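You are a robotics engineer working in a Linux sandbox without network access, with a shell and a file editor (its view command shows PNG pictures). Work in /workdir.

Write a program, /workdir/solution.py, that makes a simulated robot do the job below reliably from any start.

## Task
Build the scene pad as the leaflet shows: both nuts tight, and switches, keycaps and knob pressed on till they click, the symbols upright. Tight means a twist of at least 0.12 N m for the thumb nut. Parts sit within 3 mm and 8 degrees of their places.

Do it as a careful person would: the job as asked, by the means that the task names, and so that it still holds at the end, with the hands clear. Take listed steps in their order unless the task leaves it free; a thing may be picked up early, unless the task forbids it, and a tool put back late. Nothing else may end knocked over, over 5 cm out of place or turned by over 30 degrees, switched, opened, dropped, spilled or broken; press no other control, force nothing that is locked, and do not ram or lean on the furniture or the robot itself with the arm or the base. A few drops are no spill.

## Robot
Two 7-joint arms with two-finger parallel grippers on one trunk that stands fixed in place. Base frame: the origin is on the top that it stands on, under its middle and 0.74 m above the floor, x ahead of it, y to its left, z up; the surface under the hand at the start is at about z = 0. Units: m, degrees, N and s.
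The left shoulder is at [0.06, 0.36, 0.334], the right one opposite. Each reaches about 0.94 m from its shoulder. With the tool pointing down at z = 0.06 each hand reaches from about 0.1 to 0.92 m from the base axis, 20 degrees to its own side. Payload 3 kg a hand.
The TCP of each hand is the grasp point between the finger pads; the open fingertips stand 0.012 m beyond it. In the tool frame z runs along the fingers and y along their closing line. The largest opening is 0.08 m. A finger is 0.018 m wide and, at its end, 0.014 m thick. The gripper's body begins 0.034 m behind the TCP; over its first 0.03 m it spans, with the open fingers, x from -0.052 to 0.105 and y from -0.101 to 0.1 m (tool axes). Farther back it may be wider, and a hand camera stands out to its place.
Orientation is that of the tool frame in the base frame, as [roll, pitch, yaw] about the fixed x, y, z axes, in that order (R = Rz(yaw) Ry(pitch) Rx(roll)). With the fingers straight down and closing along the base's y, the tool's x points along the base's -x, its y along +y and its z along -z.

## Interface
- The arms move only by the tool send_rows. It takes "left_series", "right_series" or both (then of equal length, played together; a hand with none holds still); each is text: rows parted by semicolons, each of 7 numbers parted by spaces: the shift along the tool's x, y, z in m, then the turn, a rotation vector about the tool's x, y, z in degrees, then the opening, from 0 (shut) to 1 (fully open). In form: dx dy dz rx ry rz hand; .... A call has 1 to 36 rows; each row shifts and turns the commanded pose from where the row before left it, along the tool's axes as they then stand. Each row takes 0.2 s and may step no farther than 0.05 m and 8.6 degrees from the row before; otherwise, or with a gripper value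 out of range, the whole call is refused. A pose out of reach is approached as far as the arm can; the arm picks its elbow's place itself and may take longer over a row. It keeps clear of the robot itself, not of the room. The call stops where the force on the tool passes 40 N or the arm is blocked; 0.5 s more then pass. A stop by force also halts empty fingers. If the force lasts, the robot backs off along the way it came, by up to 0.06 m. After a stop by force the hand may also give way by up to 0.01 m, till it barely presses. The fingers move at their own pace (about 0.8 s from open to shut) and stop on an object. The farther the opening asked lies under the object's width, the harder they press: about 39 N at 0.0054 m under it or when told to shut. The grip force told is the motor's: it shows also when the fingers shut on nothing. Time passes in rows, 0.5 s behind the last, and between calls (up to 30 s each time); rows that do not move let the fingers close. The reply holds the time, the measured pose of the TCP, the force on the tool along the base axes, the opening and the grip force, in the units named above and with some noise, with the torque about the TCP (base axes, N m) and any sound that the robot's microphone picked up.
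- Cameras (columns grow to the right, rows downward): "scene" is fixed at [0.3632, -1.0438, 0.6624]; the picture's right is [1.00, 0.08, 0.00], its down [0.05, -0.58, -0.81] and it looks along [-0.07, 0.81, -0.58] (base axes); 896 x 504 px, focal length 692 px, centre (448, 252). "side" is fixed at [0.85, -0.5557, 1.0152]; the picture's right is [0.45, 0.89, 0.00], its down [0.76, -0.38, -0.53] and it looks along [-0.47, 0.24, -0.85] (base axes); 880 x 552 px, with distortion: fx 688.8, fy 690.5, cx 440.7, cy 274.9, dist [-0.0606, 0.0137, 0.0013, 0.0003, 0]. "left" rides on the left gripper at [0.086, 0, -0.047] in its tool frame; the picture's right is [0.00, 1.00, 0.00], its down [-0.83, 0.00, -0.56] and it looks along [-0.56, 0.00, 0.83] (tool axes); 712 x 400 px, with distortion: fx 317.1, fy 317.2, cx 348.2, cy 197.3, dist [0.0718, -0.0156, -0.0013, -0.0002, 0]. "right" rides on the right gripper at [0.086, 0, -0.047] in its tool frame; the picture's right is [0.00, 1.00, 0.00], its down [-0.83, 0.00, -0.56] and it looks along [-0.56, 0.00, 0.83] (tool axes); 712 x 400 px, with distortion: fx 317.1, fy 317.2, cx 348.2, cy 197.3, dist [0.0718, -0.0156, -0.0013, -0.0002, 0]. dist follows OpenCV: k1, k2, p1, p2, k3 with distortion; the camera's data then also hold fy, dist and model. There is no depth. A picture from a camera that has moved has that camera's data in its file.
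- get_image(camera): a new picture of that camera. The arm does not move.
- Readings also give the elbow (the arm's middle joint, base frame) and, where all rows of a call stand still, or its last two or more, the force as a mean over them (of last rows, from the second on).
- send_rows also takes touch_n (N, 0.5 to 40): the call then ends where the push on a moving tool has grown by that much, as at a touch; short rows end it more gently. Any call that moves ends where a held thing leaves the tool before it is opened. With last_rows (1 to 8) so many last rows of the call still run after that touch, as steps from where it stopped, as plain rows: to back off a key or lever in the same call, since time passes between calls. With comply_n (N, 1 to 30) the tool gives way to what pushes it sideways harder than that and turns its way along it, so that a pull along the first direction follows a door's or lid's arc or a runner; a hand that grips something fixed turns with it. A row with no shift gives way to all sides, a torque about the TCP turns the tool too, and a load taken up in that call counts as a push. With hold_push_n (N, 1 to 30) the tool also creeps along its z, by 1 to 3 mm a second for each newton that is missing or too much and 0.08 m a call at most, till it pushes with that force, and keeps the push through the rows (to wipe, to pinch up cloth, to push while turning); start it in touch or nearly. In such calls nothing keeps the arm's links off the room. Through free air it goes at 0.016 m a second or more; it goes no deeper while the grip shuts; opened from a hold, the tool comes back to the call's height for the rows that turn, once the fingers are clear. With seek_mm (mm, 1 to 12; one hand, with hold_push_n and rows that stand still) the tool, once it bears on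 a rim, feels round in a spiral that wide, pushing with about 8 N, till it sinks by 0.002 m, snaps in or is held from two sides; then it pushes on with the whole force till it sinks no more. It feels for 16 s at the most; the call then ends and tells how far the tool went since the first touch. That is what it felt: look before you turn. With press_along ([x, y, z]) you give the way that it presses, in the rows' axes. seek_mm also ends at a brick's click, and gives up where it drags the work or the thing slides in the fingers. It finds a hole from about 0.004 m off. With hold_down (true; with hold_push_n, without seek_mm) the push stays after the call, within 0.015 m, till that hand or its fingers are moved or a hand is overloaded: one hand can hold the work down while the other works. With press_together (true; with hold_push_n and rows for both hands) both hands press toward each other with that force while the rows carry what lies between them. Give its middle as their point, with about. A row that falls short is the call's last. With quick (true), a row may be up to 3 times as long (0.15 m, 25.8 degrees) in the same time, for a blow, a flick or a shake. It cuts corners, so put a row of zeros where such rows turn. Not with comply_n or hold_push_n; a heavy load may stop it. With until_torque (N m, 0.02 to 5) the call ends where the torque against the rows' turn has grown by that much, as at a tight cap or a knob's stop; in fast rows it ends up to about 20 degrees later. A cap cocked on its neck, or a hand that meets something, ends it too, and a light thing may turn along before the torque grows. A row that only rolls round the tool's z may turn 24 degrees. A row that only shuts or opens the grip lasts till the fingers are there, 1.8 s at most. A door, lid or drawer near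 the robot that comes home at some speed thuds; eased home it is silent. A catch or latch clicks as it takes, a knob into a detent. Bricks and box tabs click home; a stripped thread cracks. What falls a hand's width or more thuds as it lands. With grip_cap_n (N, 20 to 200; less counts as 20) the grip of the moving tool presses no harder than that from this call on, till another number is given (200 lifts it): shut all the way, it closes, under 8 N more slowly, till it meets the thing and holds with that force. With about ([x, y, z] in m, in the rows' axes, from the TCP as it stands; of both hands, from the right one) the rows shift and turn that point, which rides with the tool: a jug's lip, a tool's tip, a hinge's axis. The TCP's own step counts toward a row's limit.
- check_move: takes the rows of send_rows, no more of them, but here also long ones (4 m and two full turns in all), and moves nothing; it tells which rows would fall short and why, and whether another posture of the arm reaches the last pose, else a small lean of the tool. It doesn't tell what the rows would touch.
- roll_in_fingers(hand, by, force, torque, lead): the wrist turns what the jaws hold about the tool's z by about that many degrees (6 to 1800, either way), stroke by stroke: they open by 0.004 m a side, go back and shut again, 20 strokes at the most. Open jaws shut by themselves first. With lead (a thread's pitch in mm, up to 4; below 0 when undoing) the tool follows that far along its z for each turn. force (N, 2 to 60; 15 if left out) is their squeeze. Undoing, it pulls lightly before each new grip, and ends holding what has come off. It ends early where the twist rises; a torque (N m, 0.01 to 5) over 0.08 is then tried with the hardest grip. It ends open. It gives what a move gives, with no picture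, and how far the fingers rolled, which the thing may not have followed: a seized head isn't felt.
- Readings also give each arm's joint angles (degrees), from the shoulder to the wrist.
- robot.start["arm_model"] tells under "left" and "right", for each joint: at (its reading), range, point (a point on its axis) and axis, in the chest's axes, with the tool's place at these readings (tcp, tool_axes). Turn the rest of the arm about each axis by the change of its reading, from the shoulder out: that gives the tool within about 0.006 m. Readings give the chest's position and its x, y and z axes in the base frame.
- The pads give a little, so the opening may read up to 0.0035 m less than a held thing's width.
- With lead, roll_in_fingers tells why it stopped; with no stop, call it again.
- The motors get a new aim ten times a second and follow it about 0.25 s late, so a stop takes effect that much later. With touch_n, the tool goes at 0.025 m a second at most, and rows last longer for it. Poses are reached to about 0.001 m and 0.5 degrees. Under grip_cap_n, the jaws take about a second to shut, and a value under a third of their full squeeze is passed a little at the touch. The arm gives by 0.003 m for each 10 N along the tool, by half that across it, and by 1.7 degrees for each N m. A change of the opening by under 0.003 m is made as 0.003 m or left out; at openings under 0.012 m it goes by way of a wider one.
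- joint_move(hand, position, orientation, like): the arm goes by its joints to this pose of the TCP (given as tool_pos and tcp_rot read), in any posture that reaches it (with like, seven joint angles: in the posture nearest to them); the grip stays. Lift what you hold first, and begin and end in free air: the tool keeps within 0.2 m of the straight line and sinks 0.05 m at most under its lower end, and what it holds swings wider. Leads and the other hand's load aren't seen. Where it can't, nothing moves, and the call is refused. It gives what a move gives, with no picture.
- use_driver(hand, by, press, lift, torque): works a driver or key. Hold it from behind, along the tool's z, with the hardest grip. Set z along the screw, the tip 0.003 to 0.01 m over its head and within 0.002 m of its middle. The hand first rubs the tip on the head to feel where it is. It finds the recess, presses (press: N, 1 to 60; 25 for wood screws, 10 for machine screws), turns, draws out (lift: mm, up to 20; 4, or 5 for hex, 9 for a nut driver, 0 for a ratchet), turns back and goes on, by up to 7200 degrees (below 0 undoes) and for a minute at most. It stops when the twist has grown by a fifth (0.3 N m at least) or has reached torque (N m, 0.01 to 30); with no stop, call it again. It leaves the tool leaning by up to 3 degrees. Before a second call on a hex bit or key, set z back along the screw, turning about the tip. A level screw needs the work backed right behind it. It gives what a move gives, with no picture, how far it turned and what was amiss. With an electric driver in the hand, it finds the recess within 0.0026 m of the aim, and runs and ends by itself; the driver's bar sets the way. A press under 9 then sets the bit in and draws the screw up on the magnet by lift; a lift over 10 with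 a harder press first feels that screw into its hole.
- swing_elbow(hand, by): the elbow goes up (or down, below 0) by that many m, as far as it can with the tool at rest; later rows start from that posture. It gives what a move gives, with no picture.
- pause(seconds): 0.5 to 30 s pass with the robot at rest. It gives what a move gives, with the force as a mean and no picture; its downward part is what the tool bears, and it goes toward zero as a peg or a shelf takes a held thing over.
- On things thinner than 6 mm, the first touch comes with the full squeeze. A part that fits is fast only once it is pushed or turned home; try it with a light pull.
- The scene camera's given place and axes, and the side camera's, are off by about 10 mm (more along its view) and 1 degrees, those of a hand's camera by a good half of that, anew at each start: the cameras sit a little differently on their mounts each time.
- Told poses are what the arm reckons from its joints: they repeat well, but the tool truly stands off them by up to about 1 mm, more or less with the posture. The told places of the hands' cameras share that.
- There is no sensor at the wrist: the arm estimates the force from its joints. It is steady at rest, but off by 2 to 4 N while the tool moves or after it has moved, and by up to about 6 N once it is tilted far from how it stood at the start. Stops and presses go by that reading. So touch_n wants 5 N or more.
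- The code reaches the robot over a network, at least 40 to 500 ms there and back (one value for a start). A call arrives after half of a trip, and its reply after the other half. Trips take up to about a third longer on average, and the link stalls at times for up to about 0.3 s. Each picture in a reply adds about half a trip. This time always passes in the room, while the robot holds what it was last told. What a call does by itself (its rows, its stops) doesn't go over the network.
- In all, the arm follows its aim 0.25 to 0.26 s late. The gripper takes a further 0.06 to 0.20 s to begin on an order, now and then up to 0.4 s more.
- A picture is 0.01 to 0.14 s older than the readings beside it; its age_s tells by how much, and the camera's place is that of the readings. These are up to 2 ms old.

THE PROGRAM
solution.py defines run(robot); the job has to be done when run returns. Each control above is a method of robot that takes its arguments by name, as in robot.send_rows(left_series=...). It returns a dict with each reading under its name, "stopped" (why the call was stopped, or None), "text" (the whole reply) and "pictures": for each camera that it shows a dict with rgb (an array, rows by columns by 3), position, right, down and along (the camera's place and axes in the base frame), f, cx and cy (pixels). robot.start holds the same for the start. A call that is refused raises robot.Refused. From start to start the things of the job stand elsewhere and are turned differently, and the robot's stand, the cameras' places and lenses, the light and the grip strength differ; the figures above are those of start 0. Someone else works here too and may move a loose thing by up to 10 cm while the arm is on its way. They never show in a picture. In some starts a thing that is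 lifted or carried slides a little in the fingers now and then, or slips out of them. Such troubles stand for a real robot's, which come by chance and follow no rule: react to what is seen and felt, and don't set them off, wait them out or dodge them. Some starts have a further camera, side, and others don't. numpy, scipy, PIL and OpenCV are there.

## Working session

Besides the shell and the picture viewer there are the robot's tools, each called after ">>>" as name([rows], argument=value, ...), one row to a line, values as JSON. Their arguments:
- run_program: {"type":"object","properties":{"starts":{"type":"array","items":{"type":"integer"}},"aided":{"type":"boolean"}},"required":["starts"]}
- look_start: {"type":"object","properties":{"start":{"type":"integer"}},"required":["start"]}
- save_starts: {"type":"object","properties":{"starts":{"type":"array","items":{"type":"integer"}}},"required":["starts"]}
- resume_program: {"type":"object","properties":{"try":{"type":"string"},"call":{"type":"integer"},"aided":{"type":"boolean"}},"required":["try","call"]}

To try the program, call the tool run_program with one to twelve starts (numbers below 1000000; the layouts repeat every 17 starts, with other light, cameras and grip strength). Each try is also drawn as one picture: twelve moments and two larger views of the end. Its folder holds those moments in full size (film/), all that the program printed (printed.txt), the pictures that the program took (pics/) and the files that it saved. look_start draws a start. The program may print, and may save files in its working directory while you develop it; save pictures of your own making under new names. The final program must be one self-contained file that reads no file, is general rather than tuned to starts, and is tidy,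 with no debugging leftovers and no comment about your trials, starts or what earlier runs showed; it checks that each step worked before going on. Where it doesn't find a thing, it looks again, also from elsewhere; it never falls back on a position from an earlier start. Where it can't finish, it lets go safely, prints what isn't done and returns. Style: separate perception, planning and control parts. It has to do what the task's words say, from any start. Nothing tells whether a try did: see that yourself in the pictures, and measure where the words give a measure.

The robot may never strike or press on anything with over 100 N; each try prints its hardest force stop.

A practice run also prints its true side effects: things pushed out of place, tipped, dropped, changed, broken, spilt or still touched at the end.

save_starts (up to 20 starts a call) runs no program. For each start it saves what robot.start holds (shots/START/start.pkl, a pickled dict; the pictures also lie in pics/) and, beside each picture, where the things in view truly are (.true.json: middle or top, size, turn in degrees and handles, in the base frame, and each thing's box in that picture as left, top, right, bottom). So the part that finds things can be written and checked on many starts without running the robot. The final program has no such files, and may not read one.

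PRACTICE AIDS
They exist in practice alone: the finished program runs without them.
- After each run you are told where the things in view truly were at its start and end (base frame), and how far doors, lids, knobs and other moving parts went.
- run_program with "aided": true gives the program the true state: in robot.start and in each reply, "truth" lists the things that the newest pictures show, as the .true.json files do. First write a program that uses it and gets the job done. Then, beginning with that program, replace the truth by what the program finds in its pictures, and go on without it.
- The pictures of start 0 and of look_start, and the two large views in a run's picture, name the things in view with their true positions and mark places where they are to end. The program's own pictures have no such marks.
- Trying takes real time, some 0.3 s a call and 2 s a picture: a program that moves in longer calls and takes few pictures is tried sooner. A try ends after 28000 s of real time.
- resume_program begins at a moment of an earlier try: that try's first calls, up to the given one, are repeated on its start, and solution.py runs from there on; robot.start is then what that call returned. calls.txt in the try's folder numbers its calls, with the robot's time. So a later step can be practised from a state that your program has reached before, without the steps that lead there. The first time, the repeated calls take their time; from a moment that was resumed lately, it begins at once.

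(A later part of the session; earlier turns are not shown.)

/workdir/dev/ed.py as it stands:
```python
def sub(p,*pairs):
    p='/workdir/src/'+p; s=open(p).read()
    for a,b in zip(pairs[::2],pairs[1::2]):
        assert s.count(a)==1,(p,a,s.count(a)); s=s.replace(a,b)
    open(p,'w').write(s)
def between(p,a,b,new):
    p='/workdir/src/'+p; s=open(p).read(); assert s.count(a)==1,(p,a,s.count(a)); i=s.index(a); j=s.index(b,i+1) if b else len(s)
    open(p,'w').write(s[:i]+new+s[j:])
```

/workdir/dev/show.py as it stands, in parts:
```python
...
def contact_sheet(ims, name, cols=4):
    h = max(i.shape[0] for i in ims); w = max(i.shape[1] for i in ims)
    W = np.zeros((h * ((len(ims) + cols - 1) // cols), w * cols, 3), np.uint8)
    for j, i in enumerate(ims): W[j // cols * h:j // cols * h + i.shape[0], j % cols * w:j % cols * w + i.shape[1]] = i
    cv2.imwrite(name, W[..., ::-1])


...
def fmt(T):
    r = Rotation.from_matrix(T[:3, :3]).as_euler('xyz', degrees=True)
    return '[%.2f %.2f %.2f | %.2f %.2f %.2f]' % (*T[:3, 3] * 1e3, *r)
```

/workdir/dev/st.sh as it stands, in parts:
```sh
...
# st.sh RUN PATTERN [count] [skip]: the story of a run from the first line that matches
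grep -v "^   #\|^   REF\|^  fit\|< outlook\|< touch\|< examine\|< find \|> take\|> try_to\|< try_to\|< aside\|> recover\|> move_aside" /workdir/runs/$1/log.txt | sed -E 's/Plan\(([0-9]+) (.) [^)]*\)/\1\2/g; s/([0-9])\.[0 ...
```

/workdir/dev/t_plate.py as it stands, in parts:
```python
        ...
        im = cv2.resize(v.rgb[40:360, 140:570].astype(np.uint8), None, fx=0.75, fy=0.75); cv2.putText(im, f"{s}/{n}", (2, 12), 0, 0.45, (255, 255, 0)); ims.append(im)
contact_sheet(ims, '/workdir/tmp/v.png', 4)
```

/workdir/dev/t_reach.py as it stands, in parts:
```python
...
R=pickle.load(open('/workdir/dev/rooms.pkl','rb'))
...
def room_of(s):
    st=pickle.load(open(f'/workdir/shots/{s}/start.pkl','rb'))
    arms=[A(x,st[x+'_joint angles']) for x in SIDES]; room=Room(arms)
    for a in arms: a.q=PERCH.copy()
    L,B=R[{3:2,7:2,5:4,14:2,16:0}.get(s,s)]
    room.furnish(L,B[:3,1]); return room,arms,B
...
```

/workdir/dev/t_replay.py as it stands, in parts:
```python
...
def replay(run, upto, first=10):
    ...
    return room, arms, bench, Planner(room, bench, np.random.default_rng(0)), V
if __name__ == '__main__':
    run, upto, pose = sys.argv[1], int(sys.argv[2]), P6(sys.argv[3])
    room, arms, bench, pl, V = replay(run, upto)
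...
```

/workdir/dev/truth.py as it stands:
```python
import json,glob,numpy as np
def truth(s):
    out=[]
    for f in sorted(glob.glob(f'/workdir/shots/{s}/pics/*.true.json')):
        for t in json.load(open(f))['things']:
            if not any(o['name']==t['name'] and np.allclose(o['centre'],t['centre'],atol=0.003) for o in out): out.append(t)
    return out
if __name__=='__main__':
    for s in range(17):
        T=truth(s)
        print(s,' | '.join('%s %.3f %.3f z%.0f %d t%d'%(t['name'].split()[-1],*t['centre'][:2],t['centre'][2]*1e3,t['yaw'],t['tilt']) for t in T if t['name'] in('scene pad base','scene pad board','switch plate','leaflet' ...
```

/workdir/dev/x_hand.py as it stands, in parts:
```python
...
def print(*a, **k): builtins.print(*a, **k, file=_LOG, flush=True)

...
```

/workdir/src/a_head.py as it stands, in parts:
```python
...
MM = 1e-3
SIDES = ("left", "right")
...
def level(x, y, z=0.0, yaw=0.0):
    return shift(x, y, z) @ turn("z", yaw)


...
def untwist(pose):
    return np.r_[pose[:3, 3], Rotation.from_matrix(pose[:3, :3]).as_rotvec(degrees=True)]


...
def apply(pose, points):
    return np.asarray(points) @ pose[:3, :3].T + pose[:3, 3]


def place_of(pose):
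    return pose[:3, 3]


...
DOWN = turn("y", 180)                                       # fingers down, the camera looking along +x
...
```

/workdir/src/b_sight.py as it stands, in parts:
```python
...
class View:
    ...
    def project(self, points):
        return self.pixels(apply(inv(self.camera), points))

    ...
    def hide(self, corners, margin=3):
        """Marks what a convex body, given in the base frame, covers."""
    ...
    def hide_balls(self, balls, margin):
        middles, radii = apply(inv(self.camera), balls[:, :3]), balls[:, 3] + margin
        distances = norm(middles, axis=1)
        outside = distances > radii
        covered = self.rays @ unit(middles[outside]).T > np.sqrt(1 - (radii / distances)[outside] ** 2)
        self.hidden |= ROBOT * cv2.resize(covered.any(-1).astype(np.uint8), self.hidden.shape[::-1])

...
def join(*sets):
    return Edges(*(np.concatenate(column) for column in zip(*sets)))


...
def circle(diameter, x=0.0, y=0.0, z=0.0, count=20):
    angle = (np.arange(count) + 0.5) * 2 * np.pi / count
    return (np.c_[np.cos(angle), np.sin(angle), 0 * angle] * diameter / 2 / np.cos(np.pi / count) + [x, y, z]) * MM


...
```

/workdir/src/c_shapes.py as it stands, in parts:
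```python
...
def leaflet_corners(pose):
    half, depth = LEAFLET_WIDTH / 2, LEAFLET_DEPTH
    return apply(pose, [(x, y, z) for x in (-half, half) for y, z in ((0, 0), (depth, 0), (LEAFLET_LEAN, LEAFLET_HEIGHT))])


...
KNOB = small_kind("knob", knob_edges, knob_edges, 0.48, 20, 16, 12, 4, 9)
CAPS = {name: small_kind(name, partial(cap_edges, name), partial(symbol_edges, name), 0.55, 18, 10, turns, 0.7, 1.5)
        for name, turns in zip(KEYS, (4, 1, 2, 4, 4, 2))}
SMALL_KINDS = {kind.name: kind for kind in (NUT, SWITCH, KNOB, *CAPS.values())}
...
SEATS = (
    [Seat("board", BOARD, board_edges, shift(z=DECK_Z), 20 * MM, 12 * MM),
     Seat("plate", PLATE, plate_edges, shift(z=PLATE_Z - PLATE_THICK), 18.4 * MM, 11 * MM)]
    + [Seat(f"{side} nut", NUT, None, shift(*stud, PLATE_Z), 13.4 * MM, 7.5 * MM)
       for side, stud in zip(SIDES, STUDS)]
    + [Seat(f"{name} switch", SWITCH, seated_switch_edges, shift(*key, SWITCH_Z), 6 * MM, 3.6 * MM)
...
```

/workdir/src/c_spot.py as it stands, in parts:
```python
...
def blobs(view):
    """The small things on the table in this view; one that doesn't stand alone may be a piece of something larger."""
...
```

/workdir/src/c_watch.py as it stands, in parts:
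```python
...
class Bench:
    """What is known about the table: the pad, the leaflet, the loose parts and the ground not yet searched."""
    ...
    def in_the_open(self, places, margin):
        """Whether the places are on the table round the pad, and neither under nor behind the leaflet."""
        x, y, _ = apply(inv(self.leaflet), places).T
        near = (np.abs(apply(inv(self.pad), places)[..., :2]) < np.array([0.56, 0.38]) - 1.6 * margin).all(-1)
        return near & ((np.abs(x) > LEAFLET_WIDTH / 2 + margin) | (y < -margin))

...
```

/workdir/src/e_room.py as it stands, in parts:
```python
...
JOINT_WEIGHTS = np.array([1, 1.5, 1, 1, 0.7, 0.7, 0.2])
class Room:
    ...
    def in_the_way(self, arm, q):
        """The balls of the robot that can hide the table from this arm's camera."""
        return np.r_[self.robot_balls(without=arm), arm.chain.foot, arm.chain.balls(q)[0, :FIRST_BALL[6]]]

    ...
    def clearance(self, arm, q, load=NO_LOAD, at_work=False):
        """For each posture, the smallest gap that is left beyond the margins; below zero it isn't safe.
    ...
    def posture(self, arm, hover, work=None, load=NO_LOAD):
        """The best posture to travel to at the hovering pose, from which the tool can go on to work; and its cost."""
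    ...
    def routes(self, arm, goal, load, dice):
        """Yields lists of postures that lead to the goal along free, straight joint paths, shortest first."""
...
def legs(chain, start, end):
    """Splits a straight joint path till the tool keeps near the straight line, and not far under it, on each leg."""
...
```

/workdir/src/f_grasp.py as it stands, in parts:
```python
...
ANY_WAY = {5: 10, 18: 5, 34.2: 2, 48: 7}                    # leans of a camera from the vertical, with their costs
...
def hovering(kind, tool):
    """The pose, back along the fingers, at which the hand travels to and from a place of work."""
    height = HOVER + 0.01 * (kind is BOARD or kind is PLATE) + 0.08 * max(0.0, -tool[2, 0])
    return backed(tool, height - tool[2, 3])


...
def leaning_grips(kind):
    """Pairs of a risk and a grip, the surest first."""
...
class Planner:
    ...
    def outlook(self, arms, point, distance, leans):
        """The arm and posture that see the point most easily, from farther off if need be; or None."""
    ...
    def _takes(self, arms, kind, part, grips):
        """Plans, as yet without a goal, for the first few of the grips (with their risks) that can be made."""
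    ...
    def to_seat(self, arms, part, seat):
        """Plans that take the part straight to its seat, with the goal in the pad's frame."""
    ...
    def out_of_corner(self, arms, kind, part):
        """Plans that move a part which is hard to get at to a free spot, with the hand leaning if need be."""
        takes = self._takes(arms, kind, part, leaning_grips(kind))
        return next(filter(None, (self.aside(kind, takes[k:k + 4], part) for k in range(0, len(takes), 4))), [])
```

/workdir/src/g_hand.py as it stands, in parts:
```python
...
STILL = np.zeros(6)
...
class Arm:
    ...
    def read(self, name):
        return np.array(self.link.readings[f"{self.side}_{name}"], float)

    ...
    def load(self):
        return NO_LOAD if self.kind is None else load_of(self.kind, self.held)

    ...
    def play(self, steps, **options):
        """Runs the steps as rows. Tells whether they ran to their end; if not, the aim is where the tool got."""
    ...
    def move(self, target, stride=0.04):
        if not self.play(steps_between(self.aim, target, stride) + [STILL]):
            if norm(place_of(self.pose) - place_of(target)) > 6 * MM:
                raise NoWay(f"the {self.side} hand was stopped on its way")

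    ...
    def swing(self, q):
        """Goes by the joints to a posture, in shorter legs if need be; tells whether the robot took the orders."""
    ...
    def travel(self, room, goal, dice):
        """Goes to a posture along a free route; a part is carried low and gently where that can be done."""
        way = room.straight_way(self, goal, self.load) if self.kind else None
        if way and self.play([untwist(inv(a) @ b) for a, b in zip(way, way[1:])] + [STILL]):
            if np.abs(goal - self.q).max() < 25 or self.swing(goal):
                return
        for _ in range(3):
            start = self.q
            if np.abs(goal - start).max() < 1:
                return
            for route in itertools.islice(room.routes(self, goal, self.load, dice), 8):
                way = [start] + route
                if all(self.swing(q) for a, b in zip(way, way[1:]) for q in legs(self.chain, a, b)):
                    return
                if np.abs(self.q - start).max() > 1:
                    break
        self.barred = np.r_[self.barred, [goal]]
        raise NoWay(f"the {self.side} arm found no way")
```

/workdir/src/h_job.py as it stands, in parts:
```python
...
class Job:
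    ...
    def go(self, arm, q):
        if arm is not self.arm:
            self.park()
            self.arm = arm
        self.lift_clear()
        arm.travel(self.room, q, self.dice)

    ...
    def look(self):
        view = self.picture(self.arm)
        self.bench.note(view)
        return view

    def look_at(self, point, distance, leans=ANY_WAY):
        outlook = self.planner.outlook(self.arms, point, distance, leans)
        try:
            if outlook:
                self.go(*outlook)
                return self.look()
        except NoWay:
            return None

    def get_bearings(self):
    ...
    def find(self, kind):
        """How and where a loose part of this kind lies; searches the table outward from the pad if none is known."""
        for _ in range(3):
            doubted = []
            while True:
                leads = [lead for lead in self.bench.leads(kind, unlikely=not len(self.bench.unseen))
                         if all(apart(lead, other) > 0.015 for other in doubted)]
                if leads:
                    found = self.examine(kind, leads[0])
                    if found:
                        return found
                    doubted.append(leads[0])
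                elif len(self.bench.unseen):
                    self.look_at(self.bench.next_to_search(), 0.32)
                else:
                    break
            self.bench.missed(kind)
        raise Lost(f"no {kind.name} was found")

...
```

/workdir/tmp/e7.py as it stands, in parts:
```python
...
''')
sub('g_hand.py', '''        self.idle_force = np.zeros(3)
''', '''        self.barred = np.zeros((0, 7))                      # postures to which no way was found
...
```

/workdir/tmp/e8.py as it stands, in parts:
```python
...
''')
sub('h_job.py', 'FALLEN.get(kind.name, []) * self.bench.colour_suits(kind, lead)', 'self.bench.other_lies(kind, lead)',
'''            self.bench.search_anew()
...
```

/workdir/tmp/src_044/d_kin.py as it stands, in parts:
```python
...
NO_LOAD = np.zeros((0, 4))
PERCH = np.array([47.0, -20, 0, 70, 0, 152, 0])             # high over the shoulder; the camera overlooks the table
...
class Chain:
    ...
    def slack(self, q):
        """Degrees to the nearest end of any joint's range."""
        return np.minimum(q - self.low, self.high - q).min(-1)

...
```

```bash
cd /workdir && cat > tmp/t8.py <<'E'
exec(open('/workdir/dev/t_replay.py').read().split("if __name__ == '__main__':\n    run")[0])
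room, arms, bench, pl, V = replay('047_start8', 10)
V = load('047_start8', {59,60,129,137,175,183})
p=np.array([-0.031,0.104,0.0])
print('open', bench.in_the_open(p,0), bench.in_the_open(p,0.025), apply(inv(bench.pad),p), apply(inv(bench.leaflet),p))
ims=[]
for n in (59,129,137,183):
    v=V[n]; arm = arms[SIDES.index(v.side)]; arm.q = v.arms[SIDES.index(v.side)].q
    v.hide_balls(room.in_the_way(arm, arm.q), 2 * MM); v.hide(leaflet_corners(bench.leaflet), 5)
    print(n, v.side, np.round(place_of(v.camera),3), [(np.round(b.place*1e3).tolist(), b.name, b.alone) for b in blobs(v) if norm(b.place-p)<0.06])
    im=v.rgb.copy(); im[v.hidden>0]*=[1,0.6,0.6]; uv=v.project(p[None])[0]; cv2.circle(im,tuple(int(a) for a in uv),20,(255,255,0),1); ims.append(im.astype(np.uint8))
contact_sheet(ims,'/workdir/tmp/v.png',2)
E
python tmp/t8.py; grep -n "play" runs/043_start25/printed.txt; grep -n "mount (play cap" -A12 runs/043_start25/log.txt | cut -c1-150 | grep -v "   #"
```

```text
open True True [ 0.298 -0.17  -0.001] [ 0.381 -0.397  0.   ]
59 right [0.121 0.017 0.146] [([-29.0, 102.0, 0.0], 'play', np.False_)]
129 left [ 0.1   -0.015  0.207] [([-28.0, 101.0, 0.0], 'play', np.True_)]
137 right [0.197 0.086 0.261] [([-27.0, 104.0, 0.0], 'play', np.True_)]
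183 right [0.197 0.086 0.261] [([-27.0, 104.0, 0.0], 'play', np.True_)]
```

View /workdir/tmp/v.png

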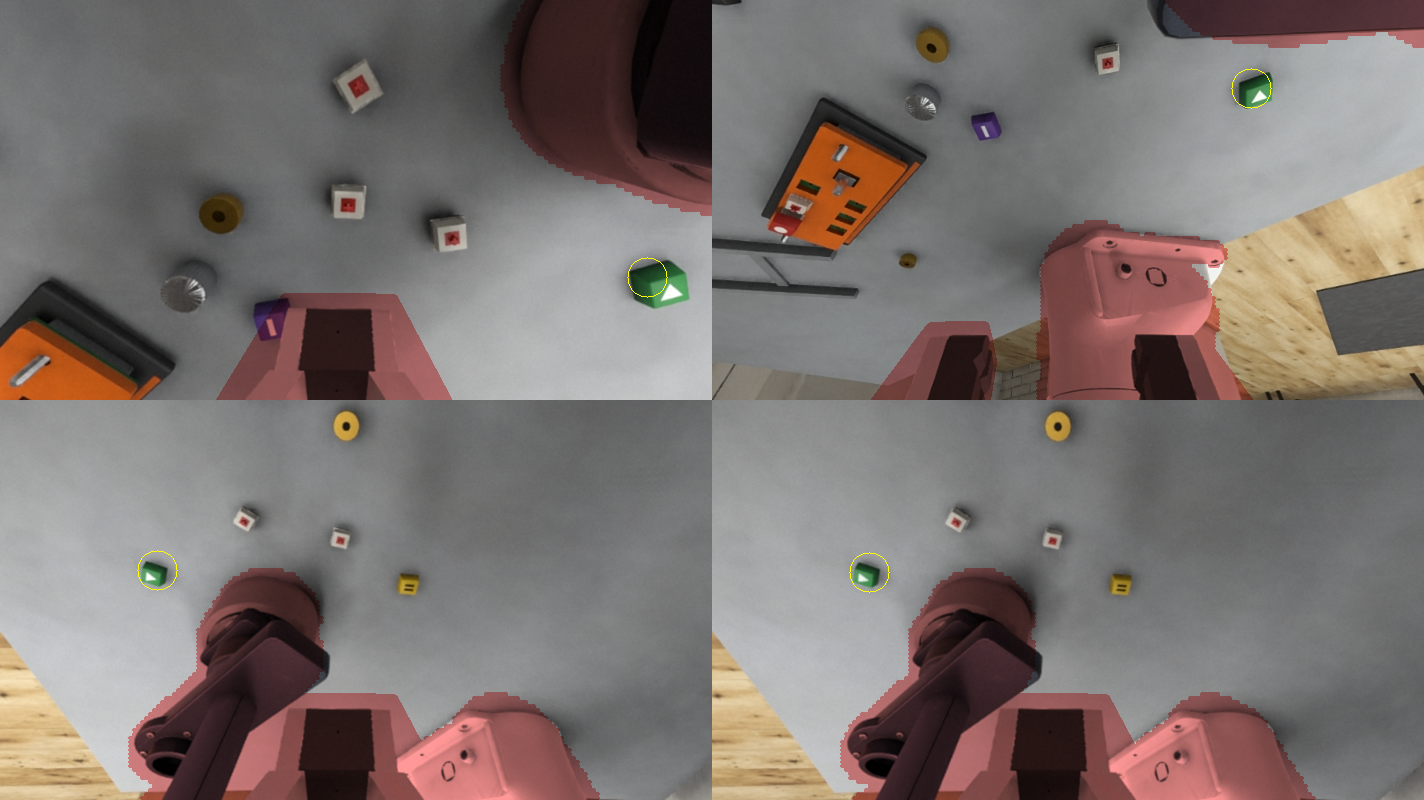

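```bash
cd /workdir && grep -v "^   #" runs/047_start8/log.txt | grep -n -A3 "examine (play, \[-" | cut -c1-170 | head -30; grep -c "" runs/047_start8/log.txt;  grep -v "^   #" runs/043_start25/log.txt | grep "> mount" | tr '\n' ' '
```

```text
547:> examine (play, [-28.64 101.79 0.00 | 0.00 0.00 0.00]) 
548-< outlook (left, [137.061  11.552   2.086 157.345 129.721 -18.573 -37.   ]) 0.3s
549-> examine (play, [377.37 304.18 0.00 | 0.00 0.00 0.00]) 
550-< outlook (left, [  4.896   2.903   0.175 159.686  25.012  30.374  27.   ]) 0.2s
--
589:> examine (play, [-27.72 101.23 0.00 | 0.00 0.00 0.00]) 
590-< outlook (left, [ 125.467   11.872   16.332  160.547  116.14   -21.726 -201.) 0.3s
591-< next_to_search [0.496 0.394 0.   ] 0.0s
592-< outlook (left, [   8.466    5.96   -12.252  129.543    1.797   44.646 -185.) 0.2s
--
723:> examine (play, [-27.19 103.90 0.00 | 0.00 0.00 0.00]) 
724-< outlook (left, [134.364  -7.286  -9.433 164.377 -35.152  46.504 -25.   ]) 0.5s
725-< next_to_search [0.385 0.167 0.   ] 0.0s
726-< outlook (left, [  18.173  -13.042   -0.242  152.064   -0.083   40.979 -117.) 0.2s
2115
> mount (board)  > mount (board)  > mount (plate)  > mount (left nut)  > mount (pause switch)  > mount (pause cap)  > mount (knob)  > mount (knob)  
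```

```bash
cd /workdir && grep -A26 "examine (play, \[-28.64" runs/047_start8/log.txt | cut -c1-210 | head -30; grep -c "REFUSED" runs/04[4-7]_start*/log.txt | tr '\n' ' '
```

```text
> examine (play, [-28.64 101.79 0.00 | 0.00 0.00 0.00]) 
< outlook (left, [137.061  11.552   2.086 157.345 129.721 -18.573 -37.   ]) 0.3s
> examine (play, [377.37 304.18 0.00 | 0.00 0.00 0.00]) 
< outlook (left, [  4.896   2.903   0.175 159.686  25.012  30.374  27.   ]) 0.2s
   #486 868.8 l joint  [391.3, 318.9, 83.7] [-180.0, -16.0, -135.1] q [11, 3, -6, 160, 25, 30, 27]  dq [6, 0, -6, 0, 0, 0, 0] F [1.4, -0.6, 0.6] Mz 0.02 gap 40.2 
   #487 picture 115
  discover play 115 [364.20 301.14 -0.00 | 0.00 -0.00 78.53] 0.22/77 from [374.69 293.96 0.00 | 0.00 0.00 0.00]
> examine (play, [502.69 265.96 0.00 | 0.00 0.00 0.00]) 
< outlook (left, [ 14.751  12.778  -2.383 146.959   1.521  20.28   11.   ]) 0.2s
   #488 871.6 l joint  [499.2, 265.6, 85.0] [-179.9, -0.1, 180.0] q [16, 13, -4, 147, 3, 20, 10]  dq [1, 0, -1, 0, 1, 0, -1] F [0.5, 0.6, 0.1] Mz 0.03 gap 40.2 
   #489 picture 116
  discover play 116 [498.63 271.73 -0.00 | -0.00 0.00 -41.36] 0.17/77 from [505.65 265.81 0.00 | 0.00 0.00 0.00]
> examine (play, [483.65 269.81 0.00 | 0.00 0.00 0.00]) 
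< outlook (left, [ 15.154  10.67   -2.721 150.551   1.563  18.797  11.   ]) 0.2s
   #490 873.7 l joint  [480.1, 269.8, 85.2] [-179.8, 0.0, -179.9] q [16, 11, -4, 150, 3, 19, 10]  dq [1, 0, -1, 0, 1, 0, -1] F [2.1, -0.7, -0.7] Mz 0.00 gap 40.2 
   #491 picture 117
  discover play 117 [478.18 276.10 0.00 | -0.00 -0.00 -160.90] 0.17/77 from [491.17 268.03 0.00 | 0.00 0.00 0.00]
> examine (play, [443.17 380.03 0.00 | 0.00 0.00 0.00]) 
< outlook (left, [ -5.155   5.38    2.359 159.302  -0.837  15.324  43.   ]) 0.2s
   #492 876.4 l joint  [440.8, 377.8, 85.2] [179.9, 0.0, -134.8] q [-4, 6, 1, 159, -1, 16, 43]  dq [1, 0, -1, 0, 0, 0, 0] F [1.7, 0.3, -0.5] Mz -0.06 gap 40.2 
   #493 picture 118
  discover play 118 [455.80 369.16 -0.01 | 0.00 0.00 -11.48] 0.22/77 from [443.17 380.03 0.00 | 0.00 0.00 0.00]
> examine (play, [402.60 388.98 0.00 | 0.00 0.00 0.00]) 
< outlook (left, [ -4.263   5.779   3.913 155.184 -22.377  32.604 -25.   ]) 0.2s
   #494 880.1 l joint  [417.2, 374.8, 83.3] [180.0, -16.1, 135.1] q [-6, 6, 5, 155, -22, 33, -25]  dq [-1, 0, 1, 0, 0, 0, 0] F [1.1, -2.4, 0.0] Mz -0.07 gap 40.2 
   #495 picture 119
  discover play 119 [384.88 400.48 -0.00 | 0.00 -0.00 109.14] 0.20/79 from [392.74 402.26 0.00 | 0.00 0.00 0.00]
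runs/044_start29/log.txt:0 runs/044_start30/log.txt:2 runs/044_start31/log.txt:0 runs/044_start32/log.txt:1 runs/044_start33/log.txt:0 runs/044_start34/log.txt:15 runs/044_start35/log.txt:3 runs/044_start36/log.txt:0 runs/044_start37/log.txt:1 runs/044_start38/log.txt:0 runs/045_start30/log.txt:2 runs/046_start0/log.txt:0 runs/046_start1/log.txt:0 runs/046_start10/log.txt:6 runs/046_start11/log.txt:21 runs/046_start13/log.txt:3 runs/046_start2/log.txt:0 runs/046_start4/log.txt:1 runs/046_start5/log.txt:0 runs/046_start6/log.txt:3 runs/046_start7/log.txt:0 runs/046_start8/log.txt:0 runs/046_start9/log.txt:1 runs/047_start0/log.txt:14 runs/047_start1/log.txt:0 runs/047_start10/log.txt:0 runs/047_start12/log.txt:0 runs/047_start2/log.txt:0 runs/047_start3/log.txt:0 runs/047_start4/log.txt:56 runs/047_start5/log.txt:0 runs/047_start6/log.txt:1 runs/047_start7/log.txt:0 runs/047_start8/log.txt:2 runs/047_start9/log.txt:0 
```

```bash
cd /workdir && cat dev/t_reach.py; nproc; cat dev/ed.py
```

```text
exec(open('/workdir/dev/lib.py').read())
exec(open('/workdir/dev/truth.py').read().split('if __name__')[0])
R=pickle.load(open('/workdir/dev/rooms.pkl','rb'))
class A:
    def __init__(s,side,q): s.side=side; s.chain=Chain(side,RANGES); s.q=np.array(q,float); s.barred=np.zeros((0,7))
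def room_of(s):
    st=pickle.load(open(f'/workdir/shots/{s}/start.pkl','rb'))
    arms=[A(x,st[x+'_joint angles']) for x in SIDES]; room=Room(arms)
    for a in arms: a.q=PERCH.copy()
    L,B=R[{3:2,7:2,5:4,14:2,16:0}.get(s,s)]
    room.furnish(L,B[:3,1]); return room,arms,B
if __name__=='__main__':
  for s in range(17):
    room,arms,B=room_of(s); out=[]
    for t in truth(s):
        if t['size'][0]>0.03: continue
        P=level(*t['centre'][:2],0,t['yaw'])
        if min(norm(P[:2,3]-c) for c in ((0.06,.36),(0.06,-.36)))>0.26 and norm(P[:2,3])>0.2: continue
        def n(tilt,yaws,side=0):
            c=0
            for y in yaws:
                G=P@level(0,0,0.004,y)@DOWN@turn('y',tilt)@turn('x',side)@shift(z=-FINGERTIP)
                c+=any(np.isfinite(room.posture(a,[raised(G,0.06),G])[1]) for a in arms)
            return c
        k=n(0,range(0,360,90))
        if k<2: out.append('%s(%d,%d) up %d/4'%(t['name'].split()[0],*P[:2,3]*1e3,k)+(' any %d/12'%n(0,range(15,360,30))+' tilts %s'%[n(tl,range(15,360,30)) for tl in (-40,-25,-12,12,25,40)] if k==0 else ''))
    print(s,'; '.join(out),flush=True)
2
def sub(p,*pairs):
    p='/workdir/src/'+p; s=open(p).read()
    for a,b in zip(pairs[::2],pairs[1::2]):
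        assert s.count(a)==1,(p,a,s.count(a)); s=s.replace(a,b)
    open(p,'w').write(s)
def between(p,a,b,new):
    p='/workdir/src/'+p; s=open(p).read(); assert s.count(a)==1,(p,a,s.count(a)); i=s.index(a); j=s.index(b,i+1) if b else len(s)
    open(p,'w').write(s[:i]+new+s[j:])
```

```bash
cd /workdir && cat > dev/t_route.py <<'E'
exec(open('/workdir/dev/t_reach.py').read().split("if __name__=='__main__':\n  for")[0])
NAMES={'thumb':'nut','key':'switch'}
for s in map(int,sys.argv[1:]):
    room,arms,B=room_of(s); L=R[{3:2,7:2,5:4,14:2,16:0}.get(s,s)][0]
    bench=Bench(L,B); dice=np.random.default_rng(0); pl=Planner(room,bench,dice); bench.unseen=bench.unseen[:0]
    bench.mounted=list(SEATS[:2]); bench.sheets={}
    T=[t for t in truth(s) if t['size'][0]<0.03]; out=[]
    homes={}
    for a in arms:
        room.clutter=None
        homes[a.side]=min((room.posture(a,B@level(0,0,0.085,y)@DOWN) for y in (0,180)),key=lambda o:o[1])[0]
    t0=time.time(); n=0
    for t in T:
        P=level(*t['centre'][:2],0,t['yaw']); name=t['name'].split()[0]; name=NAMES.get(name,name); kind=SMALL_KINDS.get(name,KNOB)
        if min(norm(P[:2,3]-c) for c in ((0.06,.36),(0.06,-.36)))>0.3 and norm(P[:2,3])>0.22: continue
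        for a in arms: a.q=PERCH.copy()
        goals=[]; o=pl.outlook(arms,place_of(P),0.16,ANY_WAY)
        if o: goals.append(('look',*o))
        else: out.append('%s(%d,%d) NO OUTLOOK'%(name,*P[:2,3]*1e3))
        seat=next(x for x in SEATS if x.kind is kind)
        plans=pl.to_seat(arms,P,seat) or pl.out_of_corner(arms,kind,P)
        if plans:
            room.clutter=None; tool=P@plans[0].grip; goals.append(('take',plans[0].arm,room.posture(plans[0].arm,hovering(kind,tool),tool)[0]))
        else: out.append('%s(%d,%d) NO PLAN'%(name,*P[:2,3]*1e3))
        for what,a,q in goals:
            if homes[a.side] is None: continue
            a.q=homes[a.side]; n+=1; ok=sum(next(room.routes(a,q,NO_LOAD,dice),None) is not None for _ in range(2)); a.q=PERCH.copy()
            if ok<2: out.append('%s(%d,%d) %s %d/2 %s'%(name,*P[:2,3]*1e3,what,ok,np.round(q).astype(int).tolist()))
    print(s,n,'%.0fs'%(time.time()-t0),'; '.join(out),flush=True)
E
(timeout 500 python dev/t_route.py 0 1 2 3 4 5 6 7 8 > tmp/r1.txt 2>&1 &) ; timeout 500 python dev/t_route.py 9 10 11 12 13 14 15 16 > tmp/r2.txt 2>&1; sleep 20; cat tmp/r1.txt tmp/r2.txt | cut -c1-400
```

```text
0 10 1s 
1 16 4s 
2 22 4s 
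3 15 3s nut(247,-239) NO PLAN
4 16 3s 
5 12 3s 
6 18 7s 
7 18 3s 
8 16 9s play(-31,104) look 0/2 [133, -7, -8, 164, -34, 47, -25]; play(-31,104) take 0/2 [45, -28, 88, 172, 73, 29, -5]
9 18 5s 
10 22 6s 
11 12 2s 
12 20 4s 
13 18 5s 
14 16 4s 
15 20 6s 
16 18 5s 
```

```bash
cd /workdir && cat > tmp/t8b.py <<'E'
exec(open('/workdir/dev/t_reach.py').read().split("if __name__=='__main__':\n  for")[0])
s=8
room,arms,B=room_of(s); L=R[s][0]
print(fmt(L),fmt(B), room.fence)
bench=Bench(L,B); dice=np.random.default_rng(0); pl=Planner(room,bench,dice); bench.unseen=bench.unseen[:0]
bench.mounted=list(SEATS[:2]); bench.sheets={}
P=level(-0.031,0.104,0,-67); kind=CAPS['play']; seat=next(x for x in SEATS if x.kind is kind)
plans=pl.to_seat(arms,P,seat); print('direct',[(round(p.cost),p.arm.side) for p in plans])
plans=pl._takes(arms,kind,P,leaning_grips(kind)); 
for p in plans[:14]:
    room.clutter=None; tool=P@p.grip; q=room.posture(p.arm,hovering(kind,tool),tool)[0]
    def line(a,b): return np.round(1e3*room.clearance(p.arm,np.linspace(a,b,60)).min())
    high=PERCH.copy(); high[[0,2,4,6]]=q[[0,2,4,6]]
    print(round(p.cost),p.arm.side,fmt(tool),np.round(q).astype(int),'clear %.0f'%(1e3*room.clearance(p.arm,q)[0]),'from perch',line(PERCH,q),line(high,q), next(room.routes(p.arm,q,NO_LOAD,dice),None) is not None)
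E
python tmp/t8b.py
```

```text
[529.38 110.23 -0.08 | 0.00 -0.00 -133.08] [310.59 195.19 0.55 | -0.01 0.00 -135.94] [[ 0.695 -0.719 -0.     0.507]]
direct [(155, 'left')]
80 right [-31.41 104.61 15.91 | 180.00 -43.00 -56.00] [ 87  46  26  92 -26  91  -1] clear 2 from perch -116.0 -184.0 False
80 right [-29.76 102.17 15.94 | 180.00 -30.00 -56.00] [158  51 -57 111  31  73 -41] clear 11 from perch -103.0 -116.0 False
82 left [-31.00 104.00 13.10 | 180.00 0.00 113.00] [ 45 -28  88 172  73  29  -5] clear 12 from perch -76.0 -17.0 False
88 left [-28.08 97.13 14.70 | 180.00 12.00 113.00] [138   4  -5 159 137 -16 -73] clear 15 from perch -81.0 -168.0 False
90 left [-31.00 104.00 13.10 | -180.00 0.00 102.00] [ 46 -22  85 172  68  24 -13] clear 14 from perch -76.0 -23.0 False
90 left [-29.44 100.32 13.10 | 180.00 0.00 113.00] [ 45 -20  84 172  65  23  -1] clear 8 from perch -79.0 -31.0 False
93 left [-26.83 97.81 14.70 | -180.00 12.00 124.00] [133   6   0 157 140 -18 -65] clear 13 from perch -78.0 -169.0 False
93 left [-29.26 99.89 14.70 | 180.00 12.00 113.00] [142   4  -9 159 138 -16 -73] clear 17 from perch -83.0 -169.0 False
94 left [-31.00 104.00 13.10 | -180.00 0.00 124.00] [ 45 -26  87 172  71  27   7] clear 13 from perch -78.0 -20.0 False
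95 left [-28.51 100.30 14.70 | -180.00 12.00 124.00] [135   6  -2 157 140 -18 -65] clear 16 from perch -75.0 -169.0 False
98 left [-30.17 100.09 13.10 | -180.00 0.00 102.00] [ 45 -22  85 172  67  24 -13] clear 10 from perch -80.0 -28.0 False
103 left [-29.45 96.70 14.70 | -180.00 12.00 102.00] [140   2  -7 161 134 -13 -81] clear 16 from perch -77.0 -166.0 False
104 left [-31.00 104.00 13.10 | 180.00 0.00 91.00] [ 46 -24  86 172  69  26 -25] clear 12 from perch -77.0 -21.0 False
105 left [-28.76 100.68 13.10 | -180.00 0.00 124.00] [ 44 -25  87 172  70  26   7] clear 10 from perch -78.0 -26.0 False
```

```bash
cd /workdir && cp -r src tmp/src_047 && cat > tmp/e10.py <<'E'
exec(open('/workdir/dev/ed.py').read())
between('e_room.py', '''        def free(a, b):''', '''def legs(''', '''        def clear(postures):
            return self.clearance(arm, postures, load) >= np.minimum(0, needed + np.abs(postures - start).max(1) * 0.5 * MM)

        def free(a, b):
            return clear(joint_line(a, b)[::6]).all() and clear(joint_line(a, b)).all()

        def toward(a, b):
            postures = joint_line(a, b)[:24]
            return postures[max(0, np.cumprod(clear(postures) & (arm.chain.slack(postures) > 1)).sum() - 1)]

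        if free(start, goal):
            yield [goal]
        vias = start + dice.uniform(0, 1, (500, 1)) * (goal - start)
        vias += dice.normal(size=vias.shape) * dice.uniform(5, 40, (500, 1))
        vias = vias[(arm.chain.slack(vias) > 4) & (self.clearance(arm, vias, load) > 5 * MM)]
        for via in sorted(vias, key=lambda via: length(start, via, goal))[:100]:
            if free(start, via) and free(via, goal):
                yield [via, goal]
        way = grown_way(start, goal, toward, dice)
        if way:
            route = [way[0]]
            while len(way) > 1:
                way = way[next(k for k in range(len(way) - 1, 0, -1) if k == 1 or free(way[0], way[k])):]
                route.append(way[0])
            yield route[1:]


def joint_line(start, end):
    return np.linspace(start, end, int(np.abs(end - start).max() / 2.5) + 2)


def length(*way):
    return sum(norm((b - a) * JOINT_WEIGHTS) for a, b in zip(way, way[1:]))


def grown_way(start, goal, toward, dice):
    """Grows a tree of free joint paths from either end till the two meet. Gives the postures along them, or None."""
    trees = [[start]], [[goal]]
    for attempt in range(1500):
        grown, other = trees[attempt % 2], trees[1 - attempt % 2]
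        target = grown[dice.integers(len(grown))][-1] + dice.normal(size=7) * 40
        for tree in (grown, other, other, other):
            path = tree[norm(([path[-1] for path in tree] - target) * JOINT_WEIGHTS, axis=1).argmin()]
            reached = toward(path[-1], target)
            if np.array_equal(reached, path[-1]):
                break
            tree.append(path + [reached])
            if tree is grown:
                target = reached
            elif np.array_equal(reached, target):
                return trees[0][-1] + trees[1][-1][-2::-1]


''')
E
python tmp/e10.py && sed -i 's/, next(room.routes(p.arm,q,NO_LOAD,dice),None) is not None)/); t0=time.time(); r=next(room.routes(p.arm,q,NO_LOAD,dice),None); print("      %.1fs"%(time.time()-t0), r and np.round(r).astype(int).tolist())/; s/plans\[:14\]/plans[:6]/' tmp/t8b.py && timeout 500 python tmp/t8b.py
```

```text
[529.38 110.23 -0.08 | 0.00 -0.00 -133.08] [310.59 195.19 0.55 | -0.01 0.00 -135.94] [[ 0.695 -0.719 -0.     0.507]]
direct [(155, 'left')]
80 right [-31.41 104.61 15.91 | 180.00 -43.00 -56.00] [ 87  46  26  92 -26  91  -1] clear 2 from perch -116.0 -184.0
      2.6s [[33, -18, 27, 113, 77, 105, -49], [41, -16, 23, 126, 100, 114, 8], [45, 31, 73, 101, 0, 77, -4], [73, 53, 70, 78, 16, 43, 37], [88, 56, 32, 77, -21, 93, -11], [87, 46, 26, 92, -26, 91, -1]]
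80 right [-29.76 102.17 15.94 | 180.00 -30.00 -56.00] [158  51 -57 111  31  73 -41] clear 11 from perch -103.0 -116.0
      0.6s [[39, -14, 45, 19, 29, 160, 2], [95, -8, 80, 10, 7, 142, -27], [161, 42, 8, 77, -11, 80, -21], [156, 48, -55, 109, 31, 74, -40], [158, 51, -57, 111, 31, 73, -41]]
82 left [-31.00 104.00 13.10 | 180.00 0.00 113.00] [ 45 -28  88 172  73  29  -5] clear 12 from perch -76.0 -17.0
      0.5s [[76, -27, 34, 23, 58, 107, -17], [79, -16, 135, 57, 95, 14, -100], [45, -28, 88, 172, 73, 29, -5]]
88 left [-28.08 97.13 14.70 | 180.00 12.00 113.00] [138   4  -5 159 137 -16 -73] clear 15 from perch -81.0 -168.0
      0.9s [[80, -97, 21, 106, 28, 81, 2], [122, -45, 63, 169, 139, -27, -27], [138, 4, -5, 159, 137, -16, -73]]
90 left [-31.00 104.00 13.10 | -180.00 0.00 102.00] [ 46 -22  85 172  68  24 -13] clear 14 from perch -76.0 -23.0
      0.8s [[118, -91, -10, 44, -58, 79, 30], [97, -21, 98, 157, 35, 70, 15], [46, -22, 85, 172, 68, 24, -13]]
90 left [-29.44 100.32 13.10 | 180.00 0.00 113.00] [ 45 -20  84 172  65  23  -1] clear 8 from perch -79.0 -31.0
      0.6s [[115, -40, -31, 79, 29, 172, -35], [138, -52, 58, 151, 93, 80, -11], [45, -20, 84, 172, 65, 23, -1]]
```

```bash
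cd /workdir && cat > tmp/e11.py <<'E'
exec(open('/workdir/dev/ed.py').read())
between('e_room.py', '''        way = grown_way(start, goal, toward, dice)''', '''def joint_line(''', '''        ways = filter(None, (grown_way(goal, start, toward, dice) for _ in range(4)))
        for way in sorted((taut(taut(way, free)[::-1], free) for way in ways), key=lambda way: length(*way)):
            yield way[1:]


''')
sub('e_room.py', 'def legs(', '''def taut(way, free):
    """The way with its corners cut."""
    way, rest = way[:1], np.concatenate([np.linspace(a, b, 5)[1:] for a, b in zip(way, way[1:])])
    while len(rest):
        rest = rest[next((k for k in range(len(rest) - 1, 0, -1) if free(way[-1], rest[k])), 0):]
        way, rest = way + [rest[0]], rest[1:]
    return way


def legs(''', 'range(1500)', 'range(1000)')
between('g_hand.py', '''        if way and self.play([untwist''', '''        for _ in range(3):
            start = self.q''', '''        if way and self.play([untwist(inv(a) @ b) for a, b in zip(way, way[1:])] + [STILL]):
            there, off = self.aim, np.abs(goal - self.q).max()
            if 25 < off < 70 and not self.swing(goal):      # only the elbow is off, so the arm may as well stay
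                self.move(there, 0.02)
            if off < 70:
                return
''')
sub('h_job.py', '''        outlook = self.planner.outlook(self.arms, point, distance, leans)
        try:
            if outlook:
                self.go(*outlook)
                return self.look()
        except NoWay:
            return None
''', '''        for _ in range(3):
            outlook = self.planner.outlook(self.arms, point, distance, leans)
            if not outlook:
                return None
            with suppress(NoWay):
                self.go(*outlook)
                return self.look()
''')
E
python tmp/e11.py && timeout 500 python tmp/t8b.py
```

```text
[529.38 110.23 -0.08 | 0.00 -0.00 -133.08] [310.59 195.19 0.55 | -0.01 0.00 -135.94] [[ 0.695 -0.719 -0.     0.507]]
direct [(155, 'left')]
80 right [-31.41 104.61 15.91 | 180.00 -43.00 -56.00] [ 87  46  26  92 -26  91  -1] clear 2 from perch -116.0 -184.0
      9.2s [[54, 4, 6, 137, -6, 118, -21], [54, 14, 54, 96, 34, 110, 26], [71, 35, 45, 94, 3, 102, 14], [87, 46, 26, 92, -26, 91, -1]]
80 right [-29.76 102.17 15.94 | 180.00 -30.00 -56.00] [158  51 -57 111  31  73 -41] clear 11 from perch -103.0 -116.0
      4.4s [[82, -35, 7, 60, 19, 114, -48], [147, -30, 33, 75, -4, 79, -89], [158, 51, -57, 111, 31, 73, -41]]
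82 left [-31.00 104.00 13.10 | 180.00 0.00 113.00] [ 45 -28  88 172  73  29  -5] clear 12 from perch -76.0 -17.0
      0.9s [[27, -29, 54, 164, 11, 77, 11], [30, -31, 79, 172, 40, 53, 14], [45, -28, 88, 172, 73, 29, -5]]
88 left [-28.08 97.13 14.70 | 180.00 12.00 113.00] [138   4  -5 159 137 -16 -73] clear 15 from perch -81.0 -168.0
      1.0s [[61, -36, 8, 58, 48, 118, -23], [125, -61, 18, 133, 123, 67, -64], [138, 4, -5, 159, 137, -16, -73]]
90 left [-31.00 104.00 13.10 | -180.00 0.00 102.00] [ 46 -22  85 172  68  24 -13] clear 14 from perch -76.0 -23.0
      0.9s [[69, -43, 22, 152, 32, 97, -41], [63, -32, 35, 169, 35, 87, -47], [46, -22, 85, 172, 68, 24, -13]]
90 left [-29.44 100.32 13.10 | 180.00 0.00 113.00] [ 45 -20  84 172  65  23  -1] clear 8 from perch -79.0 -31.0
      1.8s [[96, -48, 16, 79, 17, 75, -59], [116, -47, 33, 111, 39, 40, -66], [71, -18, 67, 163, 69, 20, -16], [45, -20, 84, 172, 65, 23, -1]]
```

```bash
cd /workdir && for s in 6 10 8; do echo "=== $s"; grep -v "^   #\|^   REF\|^  fit\|< outlook\|< touch\|< examine\|< find \|> try_to\|< try_to\|< aside\|> recover\|> move_aside\|clear_pad\|STRAY\|find_stray\|> find \|> mount" runs/047_start$s/log.txt | sed -E 's/Plan\(([0-9]+) (.) [^)]*\)/\1\2/g; s/([0-9])\.[0-9]{2}( |\])/\1\2/g; s/\| -?0 -?0 /| /g; s/ [0-9.]+s$//; s/ from \[.*//; s/discover knob/d/' | sed -n '/SABOTAGE knob/,$p' | cut -c1-70 | head -62 | paste - - | cut -c1-150; done
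```

```text
=== 6
SABOTAGE knob table	! SETBACK in mount the knob slipped out of the fingers
> examine (knob, [271 51 0 | 0]) 	  d 174 [272 52 0 | 0] 0.36/136
  d/fallen0 174 [290 39 0 | 87] 0.00/0	  d/fallen1 174 [272 52 0 | 0] 0.00/136
  d 175 [290 42 0 | 0] 0.37/131	  d/fallen0 175 [283 61 0 | 178] 0.14/0
  d/fallen1 175 [290 42 0 | 0] 0.00/131	> examine (knob, [219 65 0 | 0]) 
  d 176 [258 54 0 | 0] 0.30/133	  d/fallen0 176 [221 65 0 | 178] 0.21/0
  d/fallen1 176 [258 54 0 | 0] 0.00/133	  d 177 [266 53 0 | 0] 0.34/127
  d/fallen0 177 [240 63 0 | 177] 0.16/0	  d/fallen1 177 [266 53 0 | 0] 0.00/127
> examine (knob, [211 -144 0 | 0]) 	  d 178 [203 -138 0 | 0] 0.52/135
  d/fallen0 178 [233 -166 0 | 89] 0.00/0	  d/fallen1 178 [203 -138 0 | 0] 0.00/135
  d 179 [208 -152 0 | 0] 0.00/116	  d/fallen0 179 [234 -170 0 | 89] 0.37/0
  d/fallen1 179 [208 -152 0 | 0] 0.00/116	< rolls ()
< out_of_corner (31l, 42l, 56l ..4)	> take (knob/fallen0, [234 -170 0 | 89], 31l) 
! SETBACK in take the fingers missed the knob	> examine (knob, [278 50 0 | 0]) 
  d 182 [280 52 0 | 0] 0.38/135	  d/fallen0 182 [289 19 0 | 88] 0.00/0
  d/fallen1 182 [280 52 0 | 0] 0.00/135	  d 183 [273 43 0 | 0] 0.37/66
  d/fallen0 183 [276 57 0 | 177] 0.13/0	  d/fallen1 183 [273 43 0 | 0] 0.00/66
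> examine (knob, [334 61 0 | 0]) 	  d 184 [340 52 0 | 0] 0.18/135
  d/fallen0 184 [340 62 0 | 175] 0.00/0	  d/fallen1 184 [340 52 0 | 0] 0.00/135
  d 185 [344 69 0 | 0] 0.34/131	  d/fallen0 185 [336 59 0 | 179] 0.15/0
  d/fallen1 185 [344 69 0 | 0] 0.00/131	> examine (knob, [209 -147 0 | 0]) 
  d 186 [203 -138 0 | 0] 0.53/135	  d/fallen0 186 [234 -169 0 | 91] 0.00/0
  d/fallen1 186 [203 -138 0 | 0] 0.00/135	  d 187 [210 -143 0 | 0] 0.00/117
  d/fallen0 187 [234 -173 0 | 88] 0.28/0	  d/fallen1 187 [210 -143 0 | 0] 0.88/117
< rolls (52r, 69l, 92r)	> take (knob/fallen1, [210 -143 0 | 0], 52r) 
! SETBACK in take the fingers missed the knob	> examine (knob, [284 46 0 | 0]) 
  d 190 [273 42 0 | 0] 0.34/136	  d/fallen0 190 [261 49 0 | 177] 0.00/0
  d/fallen1 190 [273 42 0 | 0] 0.00/136	  d 191 [272 38 0 | 0] 0.34/125
  d/fallen0 191 [303 60 0 | 177] 0.16/0	  d/fallen1 191 [272 38 0 | 0] 0.00/125
> examine (knob, [207 -144 0 | 0]) 	  d 192 [214 -158 0 | 0] 0.00/114
  d/fallen0 192 [234 -180 0 | 91] 0.45/0	  d/fallen1 192 [214 -158 0 | 0] 0.00/114
=== 10
SABOTAGE knob table	! SETBACK in mount the knob slipped out of the fingers
> examine (knob, [453 84 0 | 0]) 	> examine (knob, [451 108 0 | 0]) 
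> examine (knob, [271 191 0 | 0]) 	  d 106 [262 176 0 | 0] 0.00/126
  d/fallen0 106 [246 195 0 | 152] 0.30/0	  d/fallen1 106 [262 176 0 | 0] 0.00/126
  d 107 [279 188 0 | 0] 0.44/119	  d/fallen0 107 [246 194 0 | 152] 0.28/0
  d/fallen1 107 [279 188 0 | 0] 0.00/119	< rolls ()
< out_of_corner ()	> make_room ([246 195 0 | 152]) 
> examine (knob, [195 208 0 | 0]) 	  d 108 [192 215 0 | 0] 0.20/136
  d/fallen0 108 [213 199 0 | 151] 0.00/0	  d/fallen1 108 [192 215 0 | 0] 0.00/136
  d 109 [212 222 0 | 0] 0.32/130	  d/fallen0 109 [212 210 0 | 153] 0.21/0
  d/fallen1 109 [212 222 0 | 0] 0.00/130	> examine (knob, [304 262 0 | 0]) 
  d 110 [299 255 0 | 0] 0.22/135	  d/fallen0 110 [281 276 0 | 151] 0.00/0
  d/fallen1 110 [299 255 0 | 0] 0.00/135	  d 111 [294 260 0 | 0] 0.00/66
! SETBACK in make_room a part lies out of reach	> examine (knob, [333 145 0 | 0]) 
  d 113 [319 170 0 | 0] 0.24/132	  d/fallen0 113 [314 159 0 | 153] 0.18/0
  d/fallen1 113 [319 170 0 | 0] 0.00/132	  d 114 [306 155 0 | 0] 0.00/66
  d/fallen0 114 [277 195 0 | 63] 0.34/0	  d/fallen1 114 [306 155 0 | 0] 0.00/66
< rolls ()	< out_of_corner (55r, 63r, 65r ..4)
> take (knob/fallen0, [277 195 0 | 63], 55r) 	! SETBACK in take the knob slipped out of the fingers
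> examine (knob, [279 182 0 | 0]) 	  d 118 [287 179 0 | 0] 0.00/127
  d/fallen0 118 [254 185 0 | 152] 0.31/0	  d/fallen1 118 [287 179 0 | 0] 0.00/127
  d 119 [274 164 0 | 0] 0.38/119	  d/fallen0 119 [255 185 0 | 151] 0.28/0
  d/fallen1 119 [274 164 0 | 0] 0.00/119	< rolls ()
< out_of_corner (97r)	> take (knob/fallen0, [254 185 0 | 152], 97r) 
! SETBACK in take the fingers met something at the knob	> examine (knob, [312 253 0 | 0]) 
  d 122 [305 255 0 | 0] 0.30/135	  d/fallen0 122 [297 279 0 | 153] 0.00/0
  d/fallen1 122 [305 255 0 | 0] 0.00/135	  d 123 [301 253 0 | 0] 0.00/66
> examine (knob, [445 204 0 | 0]) 	> examine (knob, [451 108 0 | 0]) 
> examine (knob, [453 84 0 | 0]) 	> examine (knob, [130 -19 0 | 0]) 
  d 124 [125 -21 0 | 0] 0.59/133	  d/fallen0 124 [123 -25 0 | 87] 0.18/0
  d/fallen1 124 [125 -21 0 | 0] 0.00/133	  d 125 [126 -21 0 | 0] 0.77/66
=== 8
SABOTAGE knob table	! SETBACK in mount the knob slipped out of the fingers
> examine (knob, [391 133 0 | 0]) 	  d 226 [398 139 0 | 0] 0.00/135
  d/fallen0 226 [363 105 0 | 148] 0.00/0	  d/fallen1 226 [398 139 0 | 0] 0.55/135
< rolls (83l)	> take (knob/fallen1, [398 139 0 | 0], 83l) 
> set_down ([420 175 7 | -76 59 -32]) 	> examine (knob, [424 181 0 | 0]) 
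  d 231 [429 183 0 | 0] 0.25/136	  d/fallen0 231 [426 187 0 | 44] 0.00/0
  d/fallen1 231 [429 183 0 | 0] 0.00/136	  d 232 [427 187 0 | 0] 0.00/119
  d/fallen0 232 [425 185 0 | 44] 0.51/0	  d/fallen1 232 [427 187 0 | 0] 0.00/119
< rolls (52l, 70l)	> take (knob/fallen0, [425 185 0 | 44], 52l) 
> set_down ([392 147 7 | -0 -83 -134]) 	> examine (knob, [397 152 0 | 0]) 
  d 237 [398 153 0 | 0] 0.00/136	  d/fallen0 237 [403 147 0 | 28] 0.00/0
  d/fallen1 237 [398 153 0 | 0] 0.96/136	< rolls (39l)
> take (knob/fallen1, [398 153 0 | 0], 39l) 	> set_down ([420 175 7 | -83 0 -44]) 
> examine (knob, [425 180 0 | 0]) 	  d 242 [436 181 0 | 0] 0.27/136
  d/fallen0 242 [430 186 0 | 46] 0.00/0	  d/fallen1 242 [436 181 0 | 0] 0.00/136
  d 243 [434 183 0 | 0] 0.00/116	  d/fallen0 243 [429 185 0 | 45] 0.45/0
  d/fallen1 243 [434 183 0 | 0] 0.00/116	< rolls (55l, 73l)
> take (knob/fallen0, [429 185 0 | 45], 55l) 	> set_down ([392 147 7 | -0 -83 -134]) 
> examine (knob, [398 152 0 | 0]) 	  d 248 [395 152 0 | 0] 0.00/136
  d/fallen0 248 [397 146 0 | 30] 0.00/0	  d/fallen1 248 [395 152 0 | 0] 0.96/136
< rolls (65l)	> take (knob/fallen1, [395 152 0 | 0], 65l) 
> set_down ([420 175 7 | -81 29 -40]) 	> examine (knob, [425 180 0 | 0]) 
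  d 253 [430 182 0 | 0] 0.33/136	  d/fallen0 253 [426 185 0 | 45] 0.00/0
  d/fallen1 253 [430 182 0 | 0] 0.00/136	  d 254 [426 185 0 | 0] 0.00/109
  d/fallen0 254 [426 183 0 | 45] 0.54/0	  d/fallen1 254 [426 185 0 | 0] 0.00/109
< rolls (77l)	> take (knob/fallen0, [426 183 0 | 45], 77l) 
> set_down ([417 172 7 | -0 -83 45]) 	> examine (knob, [411 165 0 | 0]) 
  d 259 [410 165 0 | 0] 0.67/135	  d/fallen0 259 [410 169 0 | 26] 0.00/0
  d/fallen1 259 [410 165 0 | 0] 0.00/135	< to_seat (44r, 46r, 46r ..48)
> take (knob, [410 165 0 | 0], 46r) 	! SETBACK in take the knob isn't where it was
> examine (knob, [415 162 0 | 0]) 	  d 262 [410 164 0 | 0] 0.00/135
```

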